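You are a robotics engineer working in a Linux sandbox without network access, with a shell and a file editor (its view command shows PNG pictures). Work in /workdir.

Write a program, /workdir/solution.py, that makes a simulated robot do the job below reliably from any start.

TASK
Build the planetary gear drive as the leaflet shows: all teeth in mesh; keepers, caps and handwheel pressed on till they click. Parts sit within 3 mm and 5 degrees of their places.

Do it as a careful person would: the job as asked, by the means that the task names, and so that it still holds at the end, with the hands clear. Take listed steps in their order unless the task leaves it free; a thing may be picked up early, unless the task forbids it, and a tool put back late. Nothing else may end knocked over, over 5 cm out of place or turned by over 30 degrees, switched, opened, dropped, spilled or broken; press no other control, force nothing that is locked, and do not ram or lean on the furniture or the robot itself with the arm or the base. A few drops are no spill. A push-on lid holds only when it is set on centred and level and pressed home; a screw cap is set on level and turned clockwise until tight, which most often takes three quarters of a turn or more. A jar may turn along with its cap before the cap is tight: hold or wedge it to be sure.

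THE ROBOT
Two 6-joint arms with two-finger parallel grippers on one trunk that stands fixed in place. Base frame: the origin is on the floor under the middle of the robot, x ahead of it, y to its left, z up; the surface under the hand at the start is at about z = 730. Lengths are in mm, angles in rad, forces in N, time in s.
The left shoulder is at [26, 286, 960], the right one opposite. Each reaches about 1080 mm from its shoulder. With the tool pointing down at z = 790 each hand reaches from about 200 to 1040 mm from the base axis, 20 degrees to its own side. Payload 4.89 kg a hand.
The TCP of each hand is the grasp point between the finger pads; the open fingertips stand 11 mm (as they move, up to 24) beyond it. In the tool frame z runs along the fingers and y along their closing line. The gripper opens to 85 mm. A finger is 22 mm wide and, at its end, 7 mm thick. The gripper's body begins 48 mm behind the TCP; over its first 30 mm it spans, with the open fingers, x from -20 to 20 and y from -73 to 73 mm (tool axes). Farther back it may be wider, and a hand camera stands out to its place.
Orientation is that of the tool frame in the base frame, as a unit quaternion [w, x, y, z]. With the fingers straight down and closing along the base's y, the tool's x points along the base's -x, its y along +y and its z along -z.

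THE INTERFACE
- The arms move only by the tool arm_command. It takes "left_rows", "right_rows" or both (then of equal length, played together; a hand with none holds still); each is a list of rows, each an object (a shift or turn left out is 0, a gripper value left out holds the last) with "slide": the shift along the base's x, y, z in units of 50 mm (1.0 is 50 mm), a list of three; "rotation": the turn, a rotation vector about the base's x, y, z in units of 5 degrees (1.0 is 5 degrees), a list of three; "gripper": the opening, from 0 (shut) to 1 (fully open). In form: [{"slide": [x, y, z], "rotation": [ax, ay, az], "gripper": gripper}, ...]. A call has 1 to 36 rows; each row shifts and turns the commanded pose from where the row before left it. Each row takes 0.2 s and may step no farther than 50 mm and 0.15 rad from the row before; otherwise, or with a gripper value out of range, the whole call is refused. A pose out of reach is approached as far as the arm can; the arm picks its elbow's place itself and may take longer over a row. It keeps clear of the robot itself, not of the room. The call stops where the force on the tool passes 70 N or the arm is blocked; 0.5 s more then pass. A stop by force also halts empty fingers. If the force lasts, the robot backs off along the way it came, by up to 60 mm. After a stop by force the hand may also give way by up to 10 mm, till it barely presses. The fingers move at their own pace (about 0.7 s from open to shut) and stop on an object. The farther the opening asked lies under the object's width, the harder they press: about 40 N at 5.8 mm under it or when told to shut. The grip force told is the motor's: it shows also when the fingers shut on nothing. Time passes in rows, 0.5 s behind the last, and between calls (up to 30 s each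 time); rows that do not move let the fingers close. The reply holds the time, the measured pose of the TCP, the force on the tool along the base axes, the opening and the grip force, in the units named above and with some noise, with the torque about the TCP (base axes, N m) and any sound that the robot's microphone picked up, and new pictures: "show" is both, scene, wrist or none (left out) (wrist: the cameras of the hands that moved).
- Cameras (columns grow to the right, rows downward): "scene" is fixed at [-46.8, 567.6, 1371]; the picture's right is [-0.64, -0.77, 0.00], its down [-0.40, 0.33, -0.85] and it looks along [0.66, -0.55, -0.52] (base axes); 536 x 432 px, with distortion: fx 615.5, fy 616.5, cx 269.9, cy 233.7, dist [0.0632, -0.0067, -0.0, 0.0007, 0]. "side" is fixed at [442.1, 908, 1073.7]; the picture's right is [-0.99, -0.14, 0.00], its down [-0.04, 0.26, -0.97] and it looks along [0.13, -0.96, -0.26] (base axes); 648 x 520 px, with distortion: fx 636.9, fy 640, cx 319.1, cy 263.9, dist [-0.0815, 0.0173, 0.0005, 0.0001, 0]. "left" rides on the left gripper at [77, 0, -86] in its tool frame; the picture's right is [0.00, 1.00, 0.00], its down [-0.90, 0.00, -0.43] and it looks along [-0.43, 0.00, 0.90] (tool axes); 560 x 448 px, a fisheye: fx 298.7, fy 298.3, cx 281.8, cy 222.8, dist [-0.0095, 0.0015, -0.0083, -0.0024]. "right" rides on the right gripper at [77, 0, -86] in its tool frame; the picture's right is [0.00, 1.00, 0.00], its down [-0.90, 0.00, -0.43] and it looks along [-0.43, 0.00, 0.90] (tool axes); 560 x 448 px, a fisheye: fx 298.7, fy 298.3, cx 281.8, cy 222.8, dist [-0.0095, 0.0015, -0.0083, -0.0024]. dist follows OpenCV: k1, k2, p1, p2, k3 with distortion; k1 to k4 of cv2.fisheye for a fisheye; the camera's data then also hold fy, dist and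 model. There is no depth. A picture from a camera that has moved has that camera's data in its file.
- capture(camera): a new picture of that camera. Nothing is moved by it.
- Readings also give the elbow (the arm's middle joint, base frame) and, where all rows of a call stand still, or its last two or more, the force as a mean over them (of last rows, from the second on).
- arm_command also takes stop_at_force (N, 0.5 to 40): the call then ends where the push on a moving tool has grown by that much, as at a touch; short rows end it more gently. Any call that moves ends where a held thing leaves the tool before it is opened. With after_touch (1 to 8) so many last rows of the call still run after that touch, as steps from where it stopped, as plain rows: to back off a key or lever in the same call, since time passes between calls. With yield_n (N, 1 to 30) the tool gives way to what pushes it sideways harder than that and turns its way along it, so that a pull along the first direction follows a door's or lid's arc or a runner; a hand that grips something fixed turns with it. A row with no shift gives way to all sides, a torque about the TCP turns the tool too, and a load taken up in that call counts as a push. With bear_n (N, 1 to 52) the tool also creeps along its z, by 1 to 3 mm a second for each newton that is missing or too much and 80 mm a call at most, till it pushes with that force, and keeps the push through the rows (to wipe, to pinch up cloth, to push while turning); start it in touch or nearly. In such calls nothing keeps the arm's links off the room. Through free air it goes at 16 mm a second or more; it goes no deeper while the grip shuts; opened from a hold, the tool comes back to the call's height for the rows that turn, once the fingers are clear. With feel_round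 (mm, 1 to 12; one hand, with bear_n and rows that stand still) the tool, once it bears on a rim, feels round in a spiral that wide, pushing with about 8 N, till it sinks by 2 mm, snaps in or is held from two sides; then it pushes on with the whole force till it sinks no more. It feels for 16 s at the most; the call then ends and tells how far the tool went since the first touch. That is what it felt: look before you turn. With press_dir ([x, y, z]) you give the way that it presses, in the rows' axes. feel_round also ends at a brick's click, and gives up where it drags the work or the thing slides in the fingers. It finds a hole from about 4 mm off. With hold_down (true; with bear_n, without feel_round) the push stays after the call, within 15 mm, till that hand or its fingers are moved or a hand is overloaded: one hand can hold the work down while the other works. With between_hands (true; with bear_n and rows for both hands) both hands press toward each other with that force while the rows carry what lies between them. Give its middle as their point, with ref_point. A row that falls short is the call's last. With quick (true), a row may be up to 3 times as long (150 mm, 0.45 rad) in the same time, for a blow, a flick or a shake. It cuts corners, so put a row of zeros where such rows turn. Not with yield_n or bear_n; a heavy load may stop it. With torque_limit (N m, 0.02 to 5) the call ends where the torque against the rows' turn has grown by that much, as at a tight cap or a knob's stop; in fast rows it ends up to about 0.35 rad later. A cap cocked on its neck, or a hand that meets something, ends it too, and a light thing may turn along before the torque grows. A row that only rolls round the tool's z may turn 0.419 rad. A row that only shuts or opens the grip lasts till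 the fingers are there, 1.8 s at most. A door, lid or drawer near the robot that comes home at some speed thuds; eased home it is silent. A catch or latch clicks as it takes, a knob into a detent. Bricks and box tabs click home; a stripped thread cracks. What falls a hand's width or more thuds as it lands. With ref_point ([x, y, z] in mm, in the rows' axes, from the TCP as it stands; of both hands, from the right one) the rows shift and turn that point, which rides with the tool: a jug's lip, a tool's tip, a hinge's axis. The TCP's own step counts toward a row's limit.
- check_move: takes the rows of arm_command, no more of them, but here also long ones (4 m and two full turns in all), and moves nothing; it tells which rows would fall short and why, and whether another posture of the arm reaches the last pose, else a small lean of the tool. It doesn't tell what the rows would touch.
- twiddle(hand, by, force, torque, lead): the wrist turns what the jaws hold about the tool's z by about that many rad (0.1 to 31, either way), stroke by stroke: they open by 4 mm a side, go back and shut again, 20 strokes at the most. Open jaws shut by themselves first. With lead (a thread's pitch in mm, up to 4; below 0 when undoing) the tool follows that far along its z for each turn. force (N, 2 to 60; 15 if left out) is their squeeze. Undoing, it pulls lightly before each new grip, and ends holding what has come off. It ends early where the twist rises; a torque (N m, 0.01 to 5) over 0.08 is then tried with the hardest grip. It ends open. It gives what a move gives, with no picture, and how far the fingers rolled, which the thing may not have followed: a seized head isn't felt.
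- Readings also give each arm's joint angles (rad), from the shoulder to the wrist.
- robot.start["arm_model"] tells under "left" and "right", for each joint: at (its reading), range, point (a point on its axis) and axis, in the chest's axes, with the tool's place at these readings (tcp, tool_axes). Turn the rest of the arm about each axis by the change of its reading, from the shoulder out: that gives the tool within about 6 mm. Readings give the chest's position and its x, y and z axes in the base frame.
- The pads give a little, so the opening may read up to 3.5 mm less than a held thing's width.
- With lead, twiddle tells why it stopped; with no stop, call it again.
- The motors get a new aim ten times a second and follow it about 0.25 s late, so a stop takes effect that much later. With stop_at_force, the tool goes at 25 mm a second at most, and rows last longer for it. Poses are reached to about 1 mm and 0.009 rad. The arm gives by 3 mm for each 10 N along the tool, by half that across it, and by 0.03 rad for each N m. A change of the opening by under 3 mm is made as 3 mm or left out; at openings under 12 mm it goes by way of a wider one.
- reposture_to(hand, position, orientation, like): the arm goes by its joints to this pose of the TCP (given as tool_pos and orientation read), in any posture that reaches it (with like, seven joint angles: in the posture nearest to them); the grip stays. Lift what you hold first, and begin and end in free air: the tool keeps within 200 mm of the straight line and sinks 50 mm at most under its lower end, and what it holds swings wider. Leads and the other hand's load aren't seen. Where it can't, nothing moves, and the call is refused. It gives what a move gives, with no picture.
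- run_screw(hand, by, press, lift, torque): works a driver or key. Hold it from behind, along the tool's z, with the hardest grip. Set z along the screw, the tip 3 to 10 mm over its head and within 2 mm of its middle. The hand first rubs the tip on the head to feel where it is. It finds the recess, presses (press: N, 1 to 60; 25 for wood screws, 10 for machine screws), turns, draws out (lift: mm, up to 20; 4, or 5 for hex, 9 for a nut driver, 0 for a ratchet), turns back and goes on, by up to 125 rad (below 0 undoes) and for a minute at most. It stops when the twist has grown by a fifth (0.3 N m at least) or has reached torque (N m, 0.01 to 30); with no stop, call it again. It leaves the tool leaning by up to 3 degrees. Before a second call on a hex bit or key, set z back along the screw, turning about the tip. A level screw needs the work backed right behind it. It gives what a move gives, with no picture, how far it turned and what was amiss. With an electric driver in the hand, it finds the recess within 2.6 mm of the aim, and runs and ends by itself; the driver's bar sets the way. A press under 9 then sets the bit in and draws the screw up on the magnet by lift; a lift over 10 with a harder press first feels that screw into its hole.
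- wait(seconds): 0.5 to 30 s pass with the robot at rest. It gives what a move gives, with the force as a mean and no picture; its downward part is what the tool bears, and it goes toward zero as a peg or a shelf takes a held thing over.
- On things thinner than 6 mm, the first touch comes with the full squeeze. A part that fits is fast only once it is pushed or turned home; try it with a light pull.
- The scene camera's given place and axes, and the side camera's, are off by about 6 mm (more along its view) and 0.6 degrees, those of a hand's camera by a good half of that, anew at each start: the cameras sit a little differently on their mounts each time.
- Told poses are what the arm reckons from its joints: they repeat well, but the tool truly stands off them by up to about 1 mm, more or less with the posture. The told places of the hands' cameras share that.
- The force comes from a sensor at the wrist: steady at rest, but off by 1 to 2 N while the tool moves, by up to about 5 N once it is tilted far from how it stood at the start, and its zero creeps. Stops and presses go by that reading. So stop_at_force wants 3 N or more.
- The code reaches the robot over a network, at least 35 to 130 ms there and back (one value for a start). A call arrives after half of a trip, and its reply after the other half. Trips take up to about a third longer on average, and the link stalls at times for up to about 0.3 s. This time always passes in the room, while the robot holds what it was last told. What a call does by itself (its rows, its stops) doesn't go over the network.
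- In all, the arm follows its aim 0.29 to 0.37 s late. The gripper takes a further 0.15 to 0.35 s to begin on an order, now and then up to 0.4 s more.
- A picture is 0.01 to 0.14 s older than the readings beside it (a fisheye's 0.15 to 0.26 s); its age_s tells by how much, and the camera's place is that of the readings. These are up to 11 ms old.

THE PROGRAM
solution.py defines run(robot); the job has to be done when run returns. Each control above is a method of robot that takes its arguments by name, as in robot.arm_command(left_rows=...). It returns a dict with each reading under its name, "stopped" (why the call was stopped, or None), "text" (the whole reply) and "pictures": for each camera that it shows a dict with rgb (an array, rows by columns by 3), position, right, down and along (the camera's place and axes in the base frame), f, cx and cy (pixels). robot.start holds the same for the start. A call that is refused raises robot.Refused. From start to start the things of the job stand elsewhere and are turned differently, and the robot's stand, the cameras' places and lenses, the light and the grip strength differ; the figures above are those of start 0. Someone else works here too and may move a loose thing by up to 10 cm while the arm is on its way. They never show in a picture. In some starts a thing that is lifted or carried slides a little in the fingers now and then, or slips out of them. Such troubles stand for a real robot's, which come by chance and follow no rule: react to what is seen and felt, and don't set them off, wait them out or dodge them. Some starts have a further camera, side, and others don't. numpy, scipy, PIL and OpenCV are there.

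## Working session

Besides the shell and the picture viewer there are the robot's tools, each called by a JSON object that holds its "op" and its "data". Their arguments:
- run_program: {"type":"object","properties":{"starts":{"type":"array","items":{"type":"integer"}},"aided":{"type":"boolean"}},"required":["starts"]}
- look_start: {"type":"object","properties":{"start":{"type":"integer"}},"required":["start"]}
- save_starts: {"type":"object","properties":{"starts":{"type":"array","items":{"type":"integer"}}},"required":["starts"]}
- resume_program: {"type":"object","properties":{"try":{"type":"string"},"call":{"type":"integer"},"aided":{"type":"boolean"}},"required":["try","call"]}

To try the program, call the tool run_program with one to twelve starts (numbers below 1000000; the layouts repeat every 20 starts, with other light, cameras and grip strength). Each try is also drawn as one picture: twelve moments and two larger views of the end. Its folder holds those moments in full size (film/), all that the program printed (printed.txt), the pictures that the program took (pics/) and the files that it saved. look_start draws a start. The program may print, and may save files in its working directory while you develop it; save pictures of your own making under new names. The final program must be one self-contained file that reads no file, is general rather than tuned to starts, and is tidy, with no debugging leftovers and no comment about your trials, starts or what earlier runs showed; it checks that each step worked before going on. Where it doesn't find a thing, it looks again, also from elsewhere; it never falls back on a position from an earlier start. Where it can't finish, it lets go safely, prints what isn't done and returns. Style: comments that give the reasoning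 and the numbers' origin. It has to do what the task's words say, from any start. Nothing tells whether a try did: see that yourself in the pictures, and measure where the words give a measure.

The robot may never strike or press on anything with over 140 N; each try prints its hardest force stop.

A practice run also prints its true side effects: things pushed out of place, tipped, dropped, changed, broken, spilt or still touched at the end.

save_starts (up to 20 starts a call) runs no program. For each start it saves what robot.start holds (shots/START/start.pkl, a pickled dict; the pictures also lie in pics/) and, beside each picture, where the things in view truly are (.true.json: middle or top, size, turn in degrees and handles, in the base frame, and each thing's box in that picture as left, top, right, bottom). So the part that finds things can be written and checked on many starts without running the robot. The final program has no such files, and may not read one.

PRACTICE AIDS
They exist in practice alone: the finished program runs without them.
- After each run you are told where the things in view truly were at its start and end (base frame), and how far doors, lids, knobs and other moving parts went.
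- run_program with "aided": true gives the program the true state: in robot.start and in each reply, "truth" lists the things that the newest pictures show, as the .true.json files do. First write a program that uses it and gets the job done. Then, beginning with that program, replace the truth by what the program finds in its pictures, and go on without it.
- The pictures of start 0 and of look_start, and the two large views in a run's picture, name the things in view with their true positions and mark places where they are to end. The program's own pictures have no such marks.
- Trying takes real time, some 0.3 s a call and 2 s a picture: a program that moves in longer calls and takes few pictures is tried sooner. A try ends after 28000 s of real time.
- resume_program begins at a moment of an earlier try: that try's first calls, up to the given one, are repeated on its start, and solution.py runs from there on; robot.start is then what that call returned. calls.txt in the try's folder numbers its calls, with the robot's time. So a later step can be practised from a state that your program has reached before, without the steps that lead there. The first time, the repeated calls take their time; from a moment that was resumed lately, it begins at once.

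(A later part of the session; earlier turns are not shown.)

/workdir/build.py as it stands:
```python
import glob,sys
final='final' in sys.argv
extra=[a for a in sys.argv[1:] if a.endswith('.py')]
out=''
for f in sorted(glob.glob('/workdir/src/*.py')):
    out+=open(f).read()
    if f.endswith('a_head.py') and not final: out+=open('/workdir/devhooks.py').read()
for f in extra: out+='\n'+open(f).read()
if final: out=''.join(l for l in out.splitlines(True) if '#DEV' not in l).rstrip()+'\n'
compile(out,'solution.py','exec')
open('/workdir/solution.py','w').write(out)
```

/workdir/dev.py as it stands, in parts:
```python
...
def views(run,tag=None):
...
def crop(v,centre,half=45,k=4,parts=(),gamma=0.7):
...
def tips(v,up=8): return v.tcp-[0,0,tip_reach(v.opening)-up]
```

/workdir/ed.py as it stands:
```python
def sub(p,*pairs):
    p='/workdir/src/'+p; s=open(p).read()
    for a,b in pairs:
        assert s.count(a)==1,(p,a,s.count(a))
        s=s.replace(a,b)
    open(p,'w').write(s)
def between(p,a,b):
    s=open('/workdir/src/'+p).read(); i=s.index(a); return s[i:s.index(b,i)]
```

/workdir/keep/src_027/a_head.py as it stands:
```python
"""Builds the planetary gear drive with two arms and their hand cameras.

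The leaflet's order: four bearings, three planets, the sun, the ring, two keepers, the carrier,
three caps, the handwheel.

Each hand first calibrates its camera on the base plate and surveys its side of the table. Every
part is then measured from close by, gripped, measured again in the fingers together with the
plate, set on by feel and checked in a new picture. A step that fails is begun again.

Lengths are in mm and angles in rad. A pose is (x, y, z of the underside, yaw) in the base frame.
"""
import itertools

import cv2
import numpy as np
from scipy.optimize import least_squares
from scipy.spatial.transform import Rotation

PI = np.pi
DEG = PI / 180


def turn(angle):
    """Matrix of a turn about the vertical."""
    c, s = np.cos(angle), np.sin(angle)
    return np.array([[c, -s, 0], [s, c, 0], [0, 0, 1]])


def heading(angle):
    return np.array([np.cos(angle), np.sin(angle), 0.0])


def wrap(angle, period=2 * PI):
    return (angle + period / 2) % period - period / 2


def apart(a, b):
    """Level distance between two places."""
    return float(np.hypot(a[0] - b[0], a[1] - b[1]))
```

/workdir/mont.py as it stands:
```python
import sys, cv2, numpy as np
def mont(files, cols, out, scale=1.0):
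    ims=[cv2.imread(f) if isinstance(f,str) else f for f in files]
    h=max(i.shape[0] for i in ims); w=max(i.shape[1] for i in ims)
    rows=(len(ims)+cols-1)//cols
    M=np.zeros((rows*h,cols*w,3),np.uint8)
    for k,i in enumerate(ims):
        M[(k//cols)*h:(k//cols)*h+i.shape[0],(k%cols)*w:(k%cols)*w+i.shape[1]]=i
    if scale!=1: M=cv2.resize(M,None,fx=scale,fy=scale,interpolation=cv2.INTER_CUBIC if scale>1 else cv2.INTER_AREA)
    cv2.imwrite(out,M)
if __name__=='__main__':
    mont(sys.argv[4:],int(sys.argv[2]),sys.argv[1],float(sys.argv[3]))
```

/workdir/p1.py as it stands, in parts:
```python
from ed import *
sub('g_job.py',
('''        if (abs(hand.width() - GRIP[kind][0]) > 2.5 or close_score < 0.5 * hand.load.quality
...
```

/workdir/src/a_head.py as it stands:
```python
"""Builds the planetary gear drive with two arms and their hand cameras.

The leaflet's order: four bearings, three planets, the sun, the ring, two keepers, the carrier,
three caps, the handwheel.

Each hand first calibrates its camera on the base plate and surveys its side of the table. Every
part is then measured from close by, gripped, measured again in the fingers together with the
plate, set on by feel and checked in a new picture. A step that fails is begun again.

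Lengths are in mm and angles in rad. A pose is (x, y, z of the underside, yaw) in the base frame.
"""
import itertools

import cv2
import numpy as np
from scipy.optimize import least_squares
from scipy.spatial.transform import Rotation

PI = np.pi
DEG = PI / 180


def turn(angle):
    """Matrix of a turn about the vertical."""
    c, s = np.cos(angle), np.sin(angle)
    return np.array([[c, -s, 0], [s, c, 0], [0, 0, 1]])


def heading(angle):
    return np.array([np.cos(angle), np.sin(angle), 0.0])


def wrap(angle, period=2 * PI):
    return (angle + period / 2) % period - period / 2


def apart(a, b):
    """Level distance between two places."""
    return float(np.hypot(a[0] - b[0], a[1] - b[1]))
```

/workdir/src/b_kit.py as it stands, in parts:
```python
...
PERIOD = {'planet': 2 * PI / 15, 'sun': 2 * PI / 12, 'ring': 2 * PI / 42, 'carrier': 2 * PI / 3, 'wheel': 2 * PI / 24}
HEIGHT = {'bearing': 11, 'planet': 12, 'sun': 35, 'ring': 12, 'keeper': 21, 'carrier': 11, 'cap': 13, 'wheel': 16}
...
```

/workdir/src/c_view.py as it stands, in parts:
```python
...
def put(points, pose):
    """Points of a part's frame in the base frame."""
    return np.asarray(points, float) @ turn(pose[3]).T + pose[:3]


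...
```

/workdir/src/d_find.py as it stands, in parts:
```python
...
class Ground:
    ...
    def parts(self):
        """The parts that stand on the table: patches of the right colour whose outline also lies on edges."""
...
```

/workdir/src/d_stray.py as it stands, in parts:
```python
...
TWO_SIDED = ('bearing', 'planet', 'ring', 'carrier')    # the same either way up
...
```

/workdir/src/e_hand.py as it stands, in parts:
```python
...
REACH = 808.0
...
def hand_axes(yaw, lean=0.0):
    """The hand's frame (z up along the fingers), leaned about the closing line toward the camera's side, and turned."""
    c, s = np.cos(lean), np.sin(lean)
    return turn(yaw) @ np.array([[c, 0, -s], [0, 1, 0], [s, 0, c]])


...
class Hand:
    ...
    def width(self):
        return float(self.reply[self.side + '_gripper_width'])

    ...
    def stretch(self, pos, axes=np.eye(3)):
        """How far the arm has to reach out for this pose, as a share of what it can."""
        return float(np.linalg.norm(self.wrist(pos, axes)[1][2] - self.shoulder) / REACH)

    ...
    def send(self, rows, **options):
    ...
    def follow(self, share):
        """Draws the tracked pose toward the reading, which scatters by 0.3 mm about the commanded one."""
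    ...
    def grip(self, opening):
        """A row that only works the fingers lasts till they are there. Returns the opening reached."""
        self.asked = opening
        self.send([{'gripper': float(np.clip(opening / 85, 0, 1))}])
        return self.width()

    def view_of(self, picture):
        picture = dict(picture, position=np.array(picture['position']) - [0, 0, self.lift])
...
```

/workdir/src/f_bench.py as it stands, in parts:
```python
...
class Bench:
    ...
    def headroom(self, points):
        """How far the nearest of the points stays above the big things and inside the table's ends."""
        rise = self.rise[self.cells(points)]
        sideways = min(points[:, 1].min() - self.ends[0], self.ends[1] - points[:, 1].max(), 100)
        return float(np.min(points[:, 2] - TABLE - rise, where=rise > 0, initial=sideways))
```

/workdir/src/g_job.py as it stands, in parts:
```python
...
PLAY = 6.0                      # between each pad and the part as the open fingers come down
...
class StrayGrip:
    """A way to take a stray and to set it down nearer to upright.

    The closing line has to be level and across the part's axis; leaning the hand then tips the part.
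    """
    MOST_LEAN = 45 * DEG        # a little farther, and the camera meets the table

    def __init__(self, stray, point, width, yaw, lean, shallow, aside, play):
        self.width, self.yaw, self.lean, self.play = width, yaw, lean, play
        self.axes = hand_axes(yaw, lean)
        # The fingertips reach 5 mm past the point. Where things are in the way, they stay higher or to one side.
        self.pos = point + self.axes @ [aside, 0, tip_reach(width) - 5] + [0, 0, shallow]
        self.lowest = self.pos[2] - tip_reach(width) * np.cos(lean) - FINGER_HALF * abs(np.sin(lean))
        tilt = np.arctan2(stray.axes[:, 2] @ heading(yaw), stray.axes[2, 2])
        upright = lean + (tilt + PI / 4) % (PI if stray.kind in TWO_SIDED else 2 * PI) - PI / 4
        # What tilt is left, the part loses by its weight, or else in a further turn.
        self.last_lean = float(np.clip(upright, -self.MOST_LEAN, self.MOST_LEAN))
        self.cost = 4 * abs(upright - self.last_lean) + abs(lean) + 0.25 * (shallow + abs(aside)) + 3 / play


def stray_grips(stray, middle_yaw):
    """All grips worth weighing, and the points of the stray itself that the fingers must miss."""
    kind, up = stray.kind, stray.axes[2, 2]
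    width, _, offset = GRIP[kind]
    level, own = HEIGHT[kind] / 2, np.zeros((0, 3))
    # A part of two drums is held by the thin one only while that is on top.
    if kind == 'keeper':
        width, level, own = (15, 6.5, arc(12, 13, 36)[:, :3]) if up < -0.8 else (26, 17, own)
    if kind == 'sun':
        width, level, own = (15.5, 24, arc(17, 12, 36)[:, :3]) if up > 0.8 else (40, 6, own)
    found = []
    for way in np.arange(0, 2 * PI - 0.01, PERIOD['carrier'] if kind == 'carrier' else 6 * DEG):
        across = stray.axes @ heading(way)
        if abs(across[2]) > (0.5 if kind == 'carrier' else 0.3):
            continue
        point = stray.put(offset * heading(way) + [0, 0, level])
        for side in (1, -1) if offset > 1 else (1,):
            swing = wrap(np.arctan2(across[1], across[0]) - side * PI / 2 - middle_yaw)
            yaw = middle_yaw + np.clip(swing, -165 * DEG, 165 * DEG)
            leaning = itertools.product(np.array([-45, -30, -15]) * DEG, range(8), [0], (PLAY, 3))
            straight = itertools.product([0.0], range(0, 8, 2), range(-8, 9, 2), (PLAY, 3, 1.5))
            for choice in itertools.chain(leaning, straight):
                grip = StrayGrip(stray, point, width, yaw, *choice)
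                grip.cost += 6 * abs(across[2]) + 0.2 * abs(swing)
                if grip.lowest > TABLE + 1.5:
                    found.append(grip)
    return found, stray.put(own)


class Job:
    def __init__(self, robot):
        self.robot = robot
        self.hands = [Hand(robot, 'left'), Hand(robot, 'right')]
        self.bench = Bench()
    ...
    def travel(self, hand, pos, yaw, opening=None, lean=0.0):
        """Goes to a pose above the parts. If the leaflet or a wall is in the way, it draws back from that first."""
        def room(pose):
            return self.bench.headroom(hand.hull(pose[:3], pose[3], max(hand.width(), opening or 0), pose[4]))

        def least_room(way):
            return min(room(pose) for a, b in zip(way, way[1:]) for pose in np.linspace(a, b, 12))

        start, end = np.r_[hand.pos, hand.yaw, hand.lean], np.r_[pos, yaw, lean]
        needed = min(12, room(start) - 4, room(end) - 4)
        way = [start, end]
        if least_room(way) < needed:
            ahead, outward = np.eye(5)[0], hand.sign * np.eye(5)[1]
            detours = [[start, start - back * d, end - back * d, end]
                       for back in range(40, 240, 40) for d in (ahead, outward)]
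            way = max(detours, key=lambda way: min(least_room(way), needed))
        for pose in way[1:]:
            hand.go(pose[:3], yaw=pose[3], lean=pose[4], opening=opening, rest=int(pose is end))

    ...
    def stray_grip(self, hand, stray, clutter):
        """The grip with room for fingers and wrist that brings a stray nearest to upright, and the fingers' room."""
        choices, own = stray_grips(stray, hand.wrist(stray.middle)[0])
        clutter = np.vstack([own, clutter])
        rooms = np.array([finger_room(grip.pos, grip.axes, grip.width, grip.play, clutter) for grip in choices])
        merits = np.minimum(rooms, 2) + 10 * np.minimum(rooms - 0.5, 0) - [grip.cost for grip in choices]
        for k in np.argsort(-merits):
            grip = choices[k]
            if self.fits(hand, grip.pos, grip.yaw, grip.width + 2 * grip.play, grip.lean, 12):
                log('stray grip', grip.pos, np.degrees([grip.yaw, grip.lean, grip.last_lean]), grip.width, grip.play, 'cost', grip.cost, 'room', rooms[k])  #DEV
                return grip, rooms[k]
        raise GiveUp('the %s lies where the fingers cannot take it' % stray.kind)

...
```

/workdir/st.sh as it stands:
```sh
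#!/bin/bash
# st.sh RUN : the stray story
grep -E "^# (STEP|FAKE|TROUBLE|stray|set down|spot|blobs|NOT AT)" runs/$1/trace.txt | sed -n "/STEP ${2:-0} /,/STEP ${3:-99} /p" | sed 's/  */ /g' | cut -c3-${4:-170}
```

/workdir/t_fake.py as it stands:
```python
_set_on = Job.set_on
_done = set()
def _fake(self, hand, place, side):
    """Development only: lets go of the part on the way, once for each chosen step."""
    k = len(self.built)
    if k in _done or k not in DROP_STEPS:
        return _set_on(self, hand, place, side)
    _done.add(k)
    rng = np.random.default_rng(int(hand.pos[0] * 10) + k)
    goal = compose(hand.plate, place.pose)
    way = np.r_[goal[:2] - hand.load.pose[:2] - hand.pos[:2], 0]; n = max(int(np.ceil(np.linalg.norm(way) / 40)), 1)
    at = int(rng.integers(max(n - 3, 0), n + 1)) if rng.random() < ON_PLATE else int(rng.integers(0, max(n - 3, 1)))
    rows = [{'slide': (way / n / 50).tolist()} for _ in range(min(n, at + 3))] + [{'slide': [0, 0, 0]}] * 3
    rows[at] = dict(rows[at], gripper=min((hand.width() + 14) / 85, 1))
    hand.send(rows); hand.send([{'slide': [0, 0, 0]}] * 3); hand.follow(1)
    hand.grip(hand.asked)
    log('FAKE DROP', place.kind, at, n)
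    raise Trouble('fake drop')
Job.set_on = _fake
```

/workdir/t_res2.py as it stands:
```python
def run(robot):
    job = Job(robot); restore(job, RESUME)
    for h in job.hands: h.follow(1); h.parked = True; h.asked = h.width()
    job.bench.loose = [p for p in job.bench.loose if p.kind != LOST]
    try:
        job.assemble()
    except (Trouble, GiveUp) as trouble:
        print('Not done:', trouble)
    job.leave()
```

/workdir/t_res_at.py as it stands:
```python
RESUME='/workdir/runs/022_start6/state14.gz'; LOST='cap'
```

```bash
cd /workdir && cat > /tmp/e4.py <<'EOF'
import sys; sys.path.insert(0,'/workdir')
from ed import *
sub('g_job.py',
('''        tilt = np.arctan2(stray.axes[:, 2] @ heading(yaw), stray.axes[2, 2])
        upright = lean + (tilt + PI / 4) % (PI if stray.kind in TWO_SIDED else 2 * PI) - PI / 4
        # What tilt is left, the part loses by its weight, or else in a further turn.
        self.last_lean = float(np.clip(upright, -self.MOST_LEAN, self.MOST_LEAN))
        self.cost = 4 * abs(upright - self.last_lean) + abs(lean) + 0.25 * (shallow + abs(aside)) + 3 / play
''','''        ahead, across, up = stray.axes[:, 2] @ turn(yaw)
        upright = lean + (np.arctan2(ahead, up) + PI / 4) % (PI if stray.kind in TWO_SIDED else 2 * PI) - PI / 4
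        # What tilt is left, the part loses by its weight, or else in a further turn.
        self.last_lean = float(np.clip(upright, -self.MOST_LEAN, self.MOST_LEAN))
        tilt_left = abs(upright - self.last_lean)
        if abs(across) > 0.9:       # held by its ends, it would only roll
            self.last_lean, tilt_left = lean, PI / 2
        self.cost = 4 * tilt_left + abs(lean) + 0.25 * (shallow + abs(aside)) + 3 / play
'''),
('''    The closing line has to be level and across the part's axis; leaning the hand then tips the part.
''','''    With the closing line level and across the part's axis, leaning the hand tips the part.
'''),
('''    found = []
    for way in np.arange(0, 2 * PI - 0.01, PERIOD['carrier'] if kind == 'carrier' else 6 * DEG):
''','''    found = []
    # A drum on its side is squeezed away unless the fingertips pass its middle.
    heights = range(4 if abs(up) < 0.5 else 8)
    for way in np.arange(0, 2 * PI - 0.01, PERIOD['carrier'] if kind == 'carrier' else 6 * DEG):
'''),
('''* DEG, range(8), [0], (PLAY, 3))''','''* DEG, heights, [0], (PLAY, 3))'''),
('''[0.0], range(0, 8, 2), range(-8, 9, 2)''','''[0.0], heights[::2], range(-8, 9, 2)'''),
('''                    found.append(grip)
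    return found, stray.put(own)
''','''                    found.append(grip)
    if kind == 'cap' and abs(up) < 0.3:
        # Between the gears its flat ends need less room. That grip doesn't turn it up, but gets it out.
        yaw = middle_yaw + wrap(np.arctan2(stray.axes[1, 2], stray.axes[0, 2]) + PI / 2 - middle_yaw, PI)
        found += [StrayGrip(stray, stray.middle, HEIGHT[kind], yaw, 0.0, *choice)
                  for choice in itertools.product((4, 7), range(-6, 7, 2), (3, 1.5))]
    return found, stray.put(own)
'''),
('''10 * np.minimum(rooms - 0.5, 0)''','''10 * np.minimum(rooms - 1, 0)'''),
('''        """Goes to a pose above the parts. If the leaflet or a wall is in the way, it draws back from that first."""
        def room(pose):
            return self.bench.headroom(hand.hull(pose[:3], pose[3], max(hand.width(), opening or 0), pose[4]))
''','''        """Goes to a pose above the parts. If leaflet, wall or the arm's reach forbid the straight way, it draws back."""
        def room(pose):
            hull = hand.hull(pose[:3], pose[3], max(hand.width(), opening or 0), pose[4])
            return min(self.bench.headroom(hull), (1.01 - hand.stretch(pose[:3], hand_axes(*pose[3:]))) * REACH)
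'''))
sub('e_hand.py',
('''        self.send([{'gripper': float(np.clip(opening / 85, 0, 1))}])
''','''        self.send([{'gripper': float(np.clip(opening / 85, 0, 1))}])
        if self.reply['stopped']:
            self.follow(1)
'''))
EOF
python3 /tmp/e4.py
sed -i 's/h.parked = True;/h.parked = h.pos[2] > 950; h.home = h.pos * [0,0,0] + [550, 160 if h.sign > 0 else -365, 1030];/' t_res2.py
echo "RESUME='/workdir/runs/029_start115/state14.gz'; LOST='cap'" > t_res_at.py; python3 build.py t_res2.py t_res_at.py; sed -n '935,939p' runs/029_start115/calls.txt; grep -E "^93[4-7] " runs/029_start115/trace.txt | cut -c1-60
```

```text
935 1721.7 s arm_command
936 1723.2 s arm_command
937 1724.1 s arm_command
938 1725.2 s arm_command
939 1727.0 s arm_command
934 t1720 r n10  pos[555.6  -74.   806.03] yaw0 F[-0.1, -0.6
935 t1722 r n3  pos[555.5  -74.   806.03] yaw0 F[-0.5, -0.8,
936 t1723 r n1  pos[555.5  -74.   806.03] yaw-0 F[-0.2, -0.9
937 t1724 r n1  pos[555.5  -74.   806.03] yaw-0 F[-0.3, -0.9
```

{"op": "resume_program", "data": {"try": "029_start115", "call": 939}}

```text
start 115: the program ran to its end; ended at 1981 s after 135 calls; force stops 0; side effects: none; picture: runs/030_start115/film.png
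truly, at the start (base frame, mm): ball bearing middle [461.0, -162.0, 735.0], turned 43.0 degrees; ball bearing middle [759.0, -95.0, 735.0], turned -138.0 degrees; ball bearing middle [442.0, -336.0, 735.0], turned -46.0 degrees; ball bearing middle [431.0, -43.0, 735.0], turned 130.0 degrees; planet gear middle [374.0, 271.0, 736.0], turned 36.0 degrees; planet gear middle [471.0, 144.0, 736.0], turned 161.0 degrees; planet gear middle [587.0, 149.0, 736.0], turned -31.0 degrees; sun gear middle [710.0, 24.0, 747.0], turned -40.0 degrees; ring gear middle [716.0, 175.0, 736.0], turned -90.0 degrees; planet carrier middle [732.0, -334.0, 735.0], turned -171.0 degrees; pin cap middle [305.0, -16.0, 736.0], turned 146.0 degrees; pin cap middle [442.0, 82.0, 736.0], turned 63.0 degrees; pin cap middle [705.0, -75.0, 736.0], turned -114.0 degrees; ribbed handwheel middle [617.0, -388.0, 738.0], turned 115.0 degrees; ring keeper middle [657.0, -179.0, 740.0], turned -111.0 degrees; ring keeper middle [412.0, 33.0, 740.0], turned -5.0 degrees
truly, at the end (base frame, mm): ball bearing middle [616.0, -40.0, 743.0], turned 161.0 degrees; ball bearing middle [555.0, -75.0, 743.0], turned -144.0 degrees; ball bearing middle [575.0, -40.0, 743.0], turned -128.0 degrees; ball bearing middle [555.0, -5.0, 743.0], turned 131.0 degrees; planet gear middle [616.0, -40.0, 744.0], turned 23.0 degrees; planet gear middle [555.0, -5.0, 744.0], turned 168.0 degrees; planet gear middle [555.0, -75.0, 744.0], turned 71.0 degrees; sun gear middle [575.0, -40.0, 755.0], turned -29.0 degrees; ring gear middle [576.0, -40.0, 744.0], turned 154.0 degrees; planet carrier middle [570.0, -49.0, 754.0], turned 150.0 degrees; pin cap middle [555.0, -75.0, 767.0], turned 125.0 degrees; pin cap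 middle [555.0, -5.0, 767.0], turned -52.0 degrees; pin cap middle [615.0, -40.0, 767.0], turned -115.0 degrees; ribbed handwheel middle [575.0, -40.0, 770.0], turned 119.0 degrees; ring keeper middle [575.0, 43.0, 749.0], turned -34.0 degrees; ring keeper middle [575.0, -123.0, 749.0], turned -58.0 degrees
```

```bash
cd /workdir && grep -E "^# (STEP|TROUBLE|stray|set down|drag|spot)" runs/030_start115/trace.txt | sed 's/  */ /g' | cut -c3-130; echo "RESUME='/workdir/runs/029_start108/state14.gz'; LOST='cap'" > t_res_at.py; python3 build.py t_res2.py t_res_at.py; grep -E "^85[5-8] " runs/029_start108/trace.txt | cut -c1-80
```

```text
STEP 14 after call 923
stray cap [527.09 -19.59 747.11] axis [-0.97 -0.03 -0.23] [0.77 0.23]
stray grip [522.07 -19.62 767.84] [180.35 -15. 45. ] 16 3 cost 6.06 room -4.13
drag [ 4.14 -15.45 0. ]
stray cap [528.03 -27.33 746.27] axis [ 0.99 0.16 -0.03] [0.81 0.3 ]
stray grip [528.97 -33.25 772.75] [98.93 0. 0. ] 13 1.5 cost 11.53 room -1.85
drag [ 3.11 -11.59 0. ]
stray cap [529. -30.68 746.05] axis [ 0.25 -0.2 -0.95] [0.82 0.19]
stray grip [519.31 -30.91 769.84] [181.34 -30. 45. ] 16 3 cost 13.44 room 0.56
drag [ 2.07 -7.73 0. ]
stray cap [530.13 -34.06 746.94] axis [ 0.98 0.19 -0.02] [0.82 0.33]
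stray grip [531.28 -39.95 773.42] [101.09 0. 0. ] 13 1.5 cost 11.53 room 1.04
spot [ 420. -100. 730.] 37.47
set down [420.21 -99.88 740.25] [ 0.1 -0.6 0.9]
stray cap [ 420.99 -101.35 738.87] axis [1. 0.01 0.03] [0.67 0.38]
stray grip [ 430.68 -101.24 758.66] [ 0.63 -30. 45. ] 16 6.0 cost 2.91 room 50.0
spot [ 400. -140. 730.] 39.01
set down [ 399.91 -140.06 740.54] [ 0.2 -2.6 1.4]
stray cap [ 400.76 -142.23 736.02] axis [0.02 0.05 1. ] [0.67 0.37]
STEP 15 after call 1033
855 t1622 l n4  pos[720.2  218.5  836.69] yaw-90 F[0.7, -0.6, 1.0] M[0.1, 0.06, 
856 t1623 l n1  pos[720.2  218.5  836.69] yaw-90 F[0.7, -0.6, 1.1] M[0.1, 0.06, 
857 t1626 l n15  pos[704.4  -25.4  827.79] yaw-90 F[0.5, -0.2, 0.0] M[0.01, 0.06
858 t1627 l n1  pos[704.6  -25.3  827.99] yaw0 F[0.5, -0.3, 0.0] M[0.02, 0.07, -
```

{"op": "resume_program", "data": {"try": "029_start108", "call": 858}}

```text
start 108: the program ran to its end; ended at 1763 s after 71 calls; force stops 0; side effects: none; picture: runs/031_start108/film.png
truly, at the start (base frame, mm): ball bearing middle [505.0, -298.0, 735.0], turned 116.0 degrees; ball bearing middle [875.0, -226.0, 735.0], turned -148.0 degrees; ball bearing middle [802.0, -152.0, 735.0], turned 151.0 degrees; ball bearing middle [829.0, -249.0, 735.0], turned -51.0 degrees; planet gear middle [621.0, 213.0, 736.0], turned 78.0 degrees; planet gear middle [673.0, 351.0, 736.0], turned -135.0 degrees; planet gear middle [581.0, 94.0, 736.0], turned 39.0 degrees; sun gear middle [894.0, 66.0, 747.0], turned -90.0 degrees; ring gear middle [842.0, 283.0, 736.0], turned 80.0 degrees; planet carrier middle [623.0, -206.0, 735.0], turned 179.0 degrees; pin cap middle [836.0, 132.0, 736.0], turned -9.0 degrees; pin cap middle [831.0, -334.0, 736.0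], turned 170.0 degrees; pin cap middle [548.0, -90.0, 736.0], turned 128.0 degrees; ribbed handwheel middle [704.0, -379.0, 738.0], turned -50.0 degrees; ring keeper middle [745.0, -169.0, 740.0], turned 170.0 degrees; ring keeper middle [571.0, -2.0, 740.0], turned 6.0 degrees
truly, at the end (base frame, mm): ball bearing middle [726.0, 11.0, 743.0], turned 124.0 degrees; ball bearing middle [705.0, -25.0, 743.0], turned -90.0 degrees; ball bearing middle [705.0, 45.0, 743.0], turned -148.0 degrees; ball bearing middle [766.0, 10.0, 743.0], turned 18.0 degrees; planet gear middle [705.0, 46.0, 744.0], turned 22.0 degrees; planet gear middle [766.0, 11.0, 744.0], turned 117.0 degrees; planet gear middle [705.0, -25.0, 744.0], turned -2.0 degrees; sun gear middle [726.0, 11.0, 755.0], turned 93.0 degrees; ring gear middle [726.0, 11.0, 744.0], turned -44.0 degrees; planet carrier middle [720.0, 2.0, 754.0], turned 149.0 degrees; pin cap middle [705.0, -25.0, 767.0], turned 127.0 degrees; pin cap middle [705.0, 45.0, 767.0], turned 166.0 degrees; pin cap middle [766.0, 10.0, 767.0], turned -78.0 degrees; ribbed handwheel middle [726.0, 11.0, 770.0], turned -47.0 degrees; ring keeper middle [725.0, 93.0, 749.0], turned 172.0 degrees; ring keeper middle [725.0, -73.0, 749.0], turned 78.0 degrees
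```

```bash
cd /workdir && rm -rf keep/src_031 && cp -r src keep/src_031 && echo "DROP_STEPS=range(16); ON_PLATE=0.5" > t_cfg.py && python3 build.py t_fake.py t_cfg.py && df -h /workdir | tail -1
```

```text
/dev/vda        252G  8.4G   73G  11% /
```

{"op": "run_program", "data": {"starts": [110,117,118,119]}}

```text
start 110: the program ran to its end; ended at 2270 s after 1166 calls; force stops 0; side effects: none; picture: runs/032_start110/film.png
truly, at the start (base frame, mm): ball bearing middle [883.0, -69.0, 735.0], turned -127.0 degrees; ball bearing middle [480.0, -333.0, 735.0], turned -142.0 degrees; ball bearing middle [481.0, -75.0, 735.0], turned 17.0 degrees; ball bearing middle [671.0, -343.0, 735.0], turned 36.0 degrees; planet gear middle [695.0, 235.0, 736.0], turned 146.0 degrees; planet gear middle [595.0, 39.0, 736.0], turned -143.0 degrees; planet gear middle [682.0, 99.0, 736.0], turned -156.0 degrees; sun gear middle [886.0, -147.0, 747.0], turned -158.0 degrees; ring gear middle [866.0, 125.0, 736.0], turned -90.0 degrees; planet carrier middle [824.0, -266.0, 735.0], turned 1.0 degrees; pin cap middle [902.0, -244.0, 736.0], turned 51.0 degrees; pin cap middle [572.0, -498.0, 736.0], turned 77.0 degrees; pin cap middle [631.0, -434.0, 736.0], turned -35.0 degrees; ribbed handwheel middle [761.0, -491.0, 738.0], turned 14.0 degrees; ring keeper middle [752.0, 55.0, 740.0], turned 99.0 degrees; ring keeper middle [923.0, -338.0, 740.0], turned 140.0 degrees
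truly, at the end (base frame, mm): ball bearing middle [705.0, -124.0, 743.0], turned -5.0 degrees; ball bearing middle [725.0, -89.0, 743.0], turned -146.0 degrees; ball bearing middle [706.0, -54.0, 743.0], turned 102.0 degrees; ball bearing middle [766.0, -89.0, 743.0], turned 164.0 degrees; planet gear middle [766.0, -89.0, 744.0], turned 167.0 degrees; planet gear middle [705.0, -55.0, 744.0], turned -49.0 degrees; planet gear middle [705.0, -124.0, 744.0], turned -1.0 degrees; sun gear middle [725.0, -90.0, 755.0], turned -148.0 degrees; ring gear middle [726.0, -89.0, 744.0], turned 51.0 degrees; planet carrier middle [721.0, -81.0, 754.0], turned 30.0 degrees; pin cap middle [766.0, -89.0, 767.0], turned 55.0 degrees; pin cap middle [705.0, -124.0, 767.0], turned 163.0 degrees; pin cap middle [705.0, -54.0, 767.0], turned -39.0 degrees; ribbed handwheel middle [725.0, -90.0, 770.0], turned -2.0 degrees; ring keeper middle [726.0, -6.0, 749.0], turned 121.0 degrees; ring keeper middle [726.0, -172.0, 749.0], turned 147.0 degrees
Step 1: fake drop.
Step 2: fake drop.
Step 3: fake drop.
Step 4: fake drop.
Step 5: fake drop.
Step 6: fake drop.
Step 7: fake drop.
Step 8: fake drop.
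Step 9: fake drop.
Step 10: fake drop.
Step 11: fake drop.
Step 12: fake drop.
Step 12: the fingers closed to 55 mm on the carrier.
Step 13: fake drop.
Step 14: fake drop.
Step 15: fake drop.
Step 16: fake drop.
Step 16: a finger met something beside the wheel.
The drive is built.

start 117: the program ran to its end; ended at 2884 s after 1461 calls; force stops 0; side effects: none; picture: runs/032_start117/film.png
truly, at the start (base frame, mm): ball bearing middle [632.0, -156.0, 735.0], turned -110.0 degrees; ball bearing middle [514.0, 37.0, 735.0], turned 32.0 degrees; ball bearing middle [504.0, -65.0, 735.0], turned 81.0 degrees; ball bearing middle [534.0, -304.0, 735.0], turned -45.0 degrees; planet gear middle [849.0, 18.0, 736.0], turned -103.0 degrees; planet gear middle [598.0, 289.0, 736.0], turned -86.0 degrees; planet gear middle [451.0, 177.0, 736.0], turned -131.0 degrees; sun gear middle [596.0, 372.0, 747.0], turned -176.0 degrees; ring gear middle [793.0, 226.0, 736.0], turned -96.0 degrees; planet carrier middle [744.0, -305.0, 735.0], turned -92.0 degrees; pin cap middle [562.0, -187.0, 736.0], turned -96.0 degrees; pin cap middle [507.0, -364.0, 736.0], turned 173.0 degrees; pin cap middle [467.0, -95.0, 736.0], turned 5.0 degrees; ribbed handwheel middle [581.0, -246.0, 738.0], turned -80.0 degrees; ring keeper middle [794.0, -126.0, 740.0], turned 72.0 degrees; ring keeper middle [651.0, -249.0, 740.0], turned -117.0 degrees
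truly, at the end (base frame, mm): ball bearing middle [655.0, -26.0, 743.0], turned -105.0 degrees; ball bearing middle [655.0, 45.0, 743.0], turned -43.0 degrees; ball bearing middle [716.0, 10.0, 743.0], turned 158.0 degrees; ball bearing middle [675.0, 10.0, 743.0], turned 34.0 degrees; planet gear middle [655.0, -25.0, 744.0], turned -25.0 degrees; planet gear middle [655.0, 45.0, 744.0], turned -122.0 degrees; planet gear middle [716.0, 10.0, 744.0], turned -145.0 degrees; sun gear middle [675.0, 9.0, 755.0], turned 31.0 degrees; ring gear middle [676.0, 11.0, 744.0], turned 94.0 degrees; planet carrier middle [670.0, 19.0, 754.0], turned 30.0 degrees; pin cap middle [655.0, 45.0, 767.0], turned -31.0 degrees; pin cap middle [655.0, -25.0, 767.0], turned 20.0 degrees; pin cap middle [716.0, 10.0, 767.0], turned 124.0 degrees; ribbed handwheel middle [675.0, 9.0, 770.0], turned -47.0 degrees; ring keeper middle [675.0, 93.0, 749.0], turned -38.0 degrees; ring keeper middle [675.0, -73.0, 749.0], turned 128.0 degrees
Step 1: fake drop.
Step 2: fake drop.
Step 3: fake drop.
Step 4: fake drop.
Step 5: fake drop.
Step 6: fake drop.
Step 7: fake drop.
Step 8: fake drop.
Step 9: fake drop.
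Step 10: fake drop.
Step 11: fake drop.
Step 12: fake drop.
Step 12: the fingers closed to 51 mm on the carrier.
Step 12: the fingers closed to 57 mm on the carrier.
Step 12: the fingers closed to 57 mm on the carrier.
Step 12: the fingers closed to 57 mm on the carrier.
Step 12: the fingers closed to 57 mm on the carrier.
Step 12: the fingers closed to 56 mm on the carrier.
Step 12: the fingers closed to 55 mm on the carrier.
Step 13: fake drop.
Step 13: a finger met something beside the cap.
Step 13: the cap stuck 7 mm above its seat.
Step 14: fake drop.
Step 15: fake drop.
Step 16: fake drop.
The drive is built.

start 118: the program ran to its end; ended at 2085 s after 1048 calls; force stops 0; side effects: none; picture: runs/032_start118/film.png
truly, at the start (base frame, mm): ball bearing middle [374.0, -18.0, 735.0], turned -47.0 degrees; ball bearing middle [486.0, -231.0, 735.0], turned 107.0 degrees; ball bearing middle [529.0, -184.0, 735.0], turned 86.0 degrees; ball bearing middle [706.0, -195.0, 735.0], turned -130.0 degrees; planet gear middle [299.0, 56.0, 736.0], turned -147.0 degrees; planet gear middle [461.0, 130.0, 736.0], turned -73.0 degrees; planet gear middle [706.0, -58.0, 736.0], turned -155.0 degrees; sun gear middle [651.0, 100.0, 747.0], turned -80.0 degrees; ring gear middle [674.0, 222.0, 736.0], turned -95.0 degrees; planet carrier middle [710.0, -319.0, 735.0], turned -157.0 degrees; pin cap middle [505.0, -353.0, 736.0], turned 173.0 degrees; pin cap middle [537.0, -407.0, 736.0], turned -138.0 degrees; pin cap middle [667.0, -415.0, 736.0], turned 59.0 degrees; ribbed handwheel middle [597.0, -231.0, 738.0], turned -142.0 degrees; ring keeper middle [575.0, -455.0, 740.0], turned -158.0 degrees; ring keeper middle [366.0,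 -126.0, 740.0], turned -126.0 degrees
truly, at the end (base frame, mm): ball bearing middle [555.0, -5.0, 743.0], turned 23.0 degrees; ball bearing middle [616.0, -40.0, 743.0], turned 105.0 degrees; ball bearing middle [576.0, -40.0, 743.0], turned -171.0 degrees; ball bearing middle [555.0, -75.0, 743.0], turned -137.0 degrees; planet gear middle [555.0, -5.0, 744.0], turned 118.0 degrees; planet gear middle [555.0, -75.0, 744.0], turned -72.0 degrees; planet gear middle [616.0, -40.0, 744.0], turned -144.0 degrees; sun gear middle [576.0, -40.0, 755.0], turned -89.0 degrees; ring gear middle [576.0, -40.0, 744.0], turned -112.0 degrees; planet carrier middle [570.0, -49.0, 754.0], turned 150.0 degrees; pin cap middle [555.0, -75.0, 767.0], turned 167.0 degrees; pin cap middle [616.0, -40.0, 767.0], turned 81.0 degrees; pin cap middle [555.0, -5.0, 767.0], turned -67.0 degrees; ribbed handwheel middle [576.0, -40.0, 770.0], turned -77.0 degrees; ring keeper middle [575.0, -123.0, 749.0], turned 70.0 degrees; ring keeper middle [575.0, 43.0, 749.0], turned -124.0 degrees
Step 1: fake drop.
Step 2: fake drop.
Step 3: fake drop.
Step 4: fake drop.
Step 5: fake drop.
Step 6: fake drop.
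Step 7: fake drop.
Step 8: fake drop.
Step 9: fake drop.
Step 10: fake drop.
Step 11: fake drop.
Step 11: the right arm: stopped in row 15 (right hand): the held thing left the tool; the commanded pose is now the measured one.
Step 12: fake drop.
Step 13: fake drop.
Step 14: fake drop.
Step 14: the right arm: stopped in row 17 (right hand): the held thing left the tool; the commanded pose is now the measured one.
Step 15: fake drop.
Step 16: fake drop.
The drive is built.

start 119: the program ran to its end; ended at 457 s after 239 calls; force stops 0; side effects: none; picture: runs/032_start119/film.png
truly, at the start (base frame, mm): ball bearing middle [320.0, -299.0, 735.0], turned 49.0 degrees; ball bearing middle [719.0, -105.0, 735.0], turned -159.0 degrees; ball bearing middle [548.0, -361.0, 735.0], turned -131.0 degrees; ball bearing middle [585.0, -221.0, 735.0], turned 49.0 degrees; planet gear middle [513.0, 343.0, 736.0], turned -37.0 degrees; planet gear middle [307.0, 86.0, 736.0], turned -37.0 degrees; planet gear middle [398.0, -55.0, 736.0], turned -40.0 degrees; sun gear middle [469.0, 213.0, 747.0], turned 47.0 degrees; ring gear middle [703.0, 208.0, 736.0], turned -83.0 degrees; planet carrier middle [727.0, -319.0, 735.0], turned 64.0 degrees; pin cap middle [714.0, -205.0, 736.0], turned 92.0 degrees; pin cap middle [683.0, 12.0, 736.0], turned 167.0 degrees; pin cap middle [491.0, -182.0, 736.0], turned 111.0 degrees; ribbed handwheel middle [542.0, -298.0, 738.0], turned 174.0 degrees; ring keeper middle [752.0, -40.0, 740.0], turned -102.0 degrees; ring keeper middle [458.0, -270.0, 740.0], turned 133.0 degrees
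truly, at the end (base frame, mm): ball bearing middle [431.0, -49.0, 741.0], turned -2.0 degrees; ball bearing middle [719.0, -105.0, 735.0], turned -159.0 degrees; ball bearing middle [548.0, -361.0, 735.0], turned -131.0 degrees; ball bearing middle [585.0, -221.0, 735.0], turned 49.0 degrees; planet gear middle [513.0, 343.0, 736.0], turned -37.0 degrees; planet gear middle [307.0, 86.0, 736.0], turned -37.0 degrees; planet gear middle [394.0, -55.0, 736.0], turned -39.0 degrees; sun gear middle [469.0, 213.0, 747.0], turned 47.0 degrees; ring gear middle [703.0, 208.0, 736.0], turned -83.0 degrees; planet carrier middle [727.0, -319.0, 735.0], turned 64.0 degrees; pin cap middle [714.0, -205.0, 736.0], turned 92.0 degrees; pin cap middle [683.0, 12.0, 736.0], turned 167.0 degrees; pin cap middle [491.0, -182.0, 736.0], turned 111.0 degrees; ribbed handwheel middle [542.0, -298.0, 738.0], turned 174.0 degrees; ring keeper middle [752.0, -40.0, 740.0], turned -102.0 degrees; ring keeper middle [458.0, -270.0, 740.0], turned 133.0 degrees
Step 1: fake drop.
Step 1: a finger met something beside the bearing.
Step 1: a finger met something beside the bearing.
Step 1: a finger met something beside the bearing.
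Step 1: a finger met something beside the bearing.
Step 1: a finger met something beside the bearing.
Step 1: a finger met something beside the bearing.
Step 1: a finger met something beside the bearing.
Step 1: a finger met something beside the bearing.
Step 1: a finger met something beside the bearing.
Stopped: the bearing could not be fitted. Not fitted: bearing, bearing, bearing, bearing, planet, planet, planet, sun, ring, keeper, keeper, carrier, cap, cap, cap, wheel.
```

```bash
cd /workdir && cp keep/final_027.py solution.py; grep -E "^# (TROUBLE|stray)|stop_at_force" runs/032_start119/trace.txt | sed -n '5,14p' | sed 's/  */ /g' | cut -c1-150; echo; ./st.sh 032_start117 11 12 150 | grep -v "^blobs" | cut -c1-130; ./st.sh 032_start110 11 12 150 | grep -v "^blobs" | cut -c1-130
```

```text
# stray bearing [380.6 -37.61 741.27] axis [-0.98 -0.07 -0.19] [-0.35 -0.01]
# stray bearing [429.69 -48.15 741.22] axis [ 0.03 1. -0. ] [0.45 0.16]
# stray grip [429.23 -61.72 757.79] [-91.96 -45. 44.92] 22 3 cost 3.1 room -4.08
99 t185 r n12 {'stop_at_force': 6} pos[429.7 -61.4 766.84] yaw-92 F[-0.6, 1.2, -0.6] M[-0.04, -0.05, -0.06] w28.1 g0 stopped in row 10 (right hand): t
# TROUBLE a finger met something beside the bearing
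# stray bearing [429.31 -47.83 741.16] axis [-0.01 -1. -0.04] [0.47 0.16]
# stray grip [429.23 -61.4 757.73] [-90.32 -45. 45. ] 22 3 cost 3.57 room -3.72
116 t218 r n12 {'stop_at_force': 6} pos[429.8 -61.3 767.04] yaw-90 F[-0.5, 1.0, -0.5] M[-0.01, -0.04, -0.07] w28.1 g0 stopped in row 10 (right hand): 
# TROUBLE a finger met something beside the bearing
# stray bearing [429.28 -48.66 741.47] axis [ 0.01 1. -0.05] [0.47 0.19]

STEP 11 after call 738
FAKE DROP carrier 6 9
TROUBLE fake drop
stray carrier [710.03 -85.85 746.52] axis [-0.02 -0.29 0.96] [0.79 0.48]
stray grip [705.83 -69.78 763.91] [14.64 0. -5.59] 64.7 6.0 cost 2.18 room 4.95
TROUBLE the fingers closed to 51 mm on the carrier
stray carrier [714.06 -91.31 745.44] axis [-0. -0.3 0.95] [0.79 0.46]
stray grip [ 700.88 -101.98 756.58] [-50.99 0. 13.71] 64.7 6.0 cost 2.43 room 17.56
TROUBLE the fingers closed to 57 mm on the carrier
stray carrier [711.11 -93.34 744.64] axis [ 0.04 -0.33 0.94] [0.78 0.44]
stray grip [ 697.58 -103.67 758.12] [-52.62 0. 16.63] 64.7 6.0 cost 2.81 room 18.34
TROUBLE the fingers closed to 57 mm on the carrier
stray carrier [708.37 -95.99 744.32] axis [ 0.03 -0.32 0.95] [0.8 0.45]
stray grip [ 694.57 -106. 757.99] [-54.04 0. 16.24] 64.7 6.0 cost 2.75 room 19.75
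TROUBLE the fingers closed to 57 mm on the carrier
stray carrier [705.32 -98.04 744.14] axis [ 0.02 -0.32 0.95] [0.79 0.45]
stray grip [ 691.23 -107.63 757.76] [-55.74 0. 16.05] 64.7 6.0 cost 2.77 room 20.77
TROUBLE the fingers closed to 57 mm on the carrier
stray carrier [ 703.19 -100.34 744.25] axis [ 0.01 -0.3 0.95] [0.79 0.44]
stray grip [ 688.79 -109.52 758.05] [-57.51 0. 15.09] 64.7 6.0 cost 2.71 room 22.68
spot [ 720. -220. 730.] 37.7
set down [ 720.1 -220.09 738.76] [-0.2 -1.4 0.7]
stray carrier [ 700.87 -102.6 743.72] axis [-0. -0.28 0.96] [0.79 0.45]
stray grip [ 686.29 -111.51 757.59] [-58.57 0. 14.1 ] 64.7 6.0 cost 2.69 room 21.92
TROUBLE the fingers closed to 56 mm on the carrier
stray carrier [ 698.46 -106.39 743.41] axis [-0.03 -0.27 0.96] [0.78 0.45]
stray grip [ 683.19 -114.09 757.34] [-63.23 0. 13.42] 64.7 6.0 cost 2.69 room 22.87
TROUBLE the fingers closed to 55 mm on the carrier
stray carrier [ 694.38 -109.54 740.09] axis [-0.03 -0.13 0.99] [0.76 0.48]
stray grip [ 679.03 -117.68 751.39] [-68.66 0. 6.28] 64.7 6.0 cost 1.74 room 1.9
spot [ 720. -220. 730.] 37.8
set down [ 720.31 -219.96 740.25] [-0.3 -1.8 0.4]
stray carrier [ 722.57 -218.12 736.01] axis [-0.01 0. 1. ] [0.77 0.46]
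STEP 12 after call 962
STEP 11 after call 698
FAKE DROP carrier 3 6
TROUBLE fake drop
stray carrier [ 650.56 -138.29 747.17] axis [-1. 0.01 -0.07] [0.01 0.1 ]
stray carrier [ 768.34 -176.27 747.97] axis [-0.03 -0.32 0.95] [0.77 0.48]
stray grip [ 762.94 -160.65 765.65] [19.07 0. -7.97] 64.7 6.0 cost 2.31 room 4.01
TROUBLE the fingers closed to 55 mm on the carrier
stray carrier [ 771.79 -179.37 746.37] axis [-0.01 -0.29 0.96] [0.78 0.47]
stray grip [ 788.71 -182.85 758.08] [ 78.39 0. -16.9 ] 64.7 3 cost 1.54 room 1.39
spot [ 720. -320. 730.] 36.93
set down [ 720.13 -320.03 739.29] [-0.4 -0.7 1.4]
stray carrier [ 721.32 -320. 735.91] axis [ 0. -0.01 1. ] [0.72 0.5 ]
STEP 12 after call 790
```

```bash
cd /workdir && cat > /tmp/vw.py <<'EOF'
import sys; sys.path.insert(0,'/workdir')
exec(open('/workdir/dev.py').read())
a=[v for v in views('032_start119') if v.info['tag'] in('trouble','round')][:6]
ims=[crop(v,[425,-50,740],60,3) for v in (a[1],a[3],a[5])]
b=views('032_start117'); k=[i for i,v in enumerate(b) if v.info['tag']=='straygrip' and 45<v.opening<60]
ims2=[crop(b[i],tips(b[i]),90,2) for i in k[-3:-1]]+[crop(b[k[-3]-1],tips(b[k[-3]]),90,2)]
cv2.imwrite('/workdir/v/a.png',np.vstack([np.hstack(ims),np.hstack(ims2)]))
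EOF
python3 /tmp/vw.py
```

```text
(no output)
```

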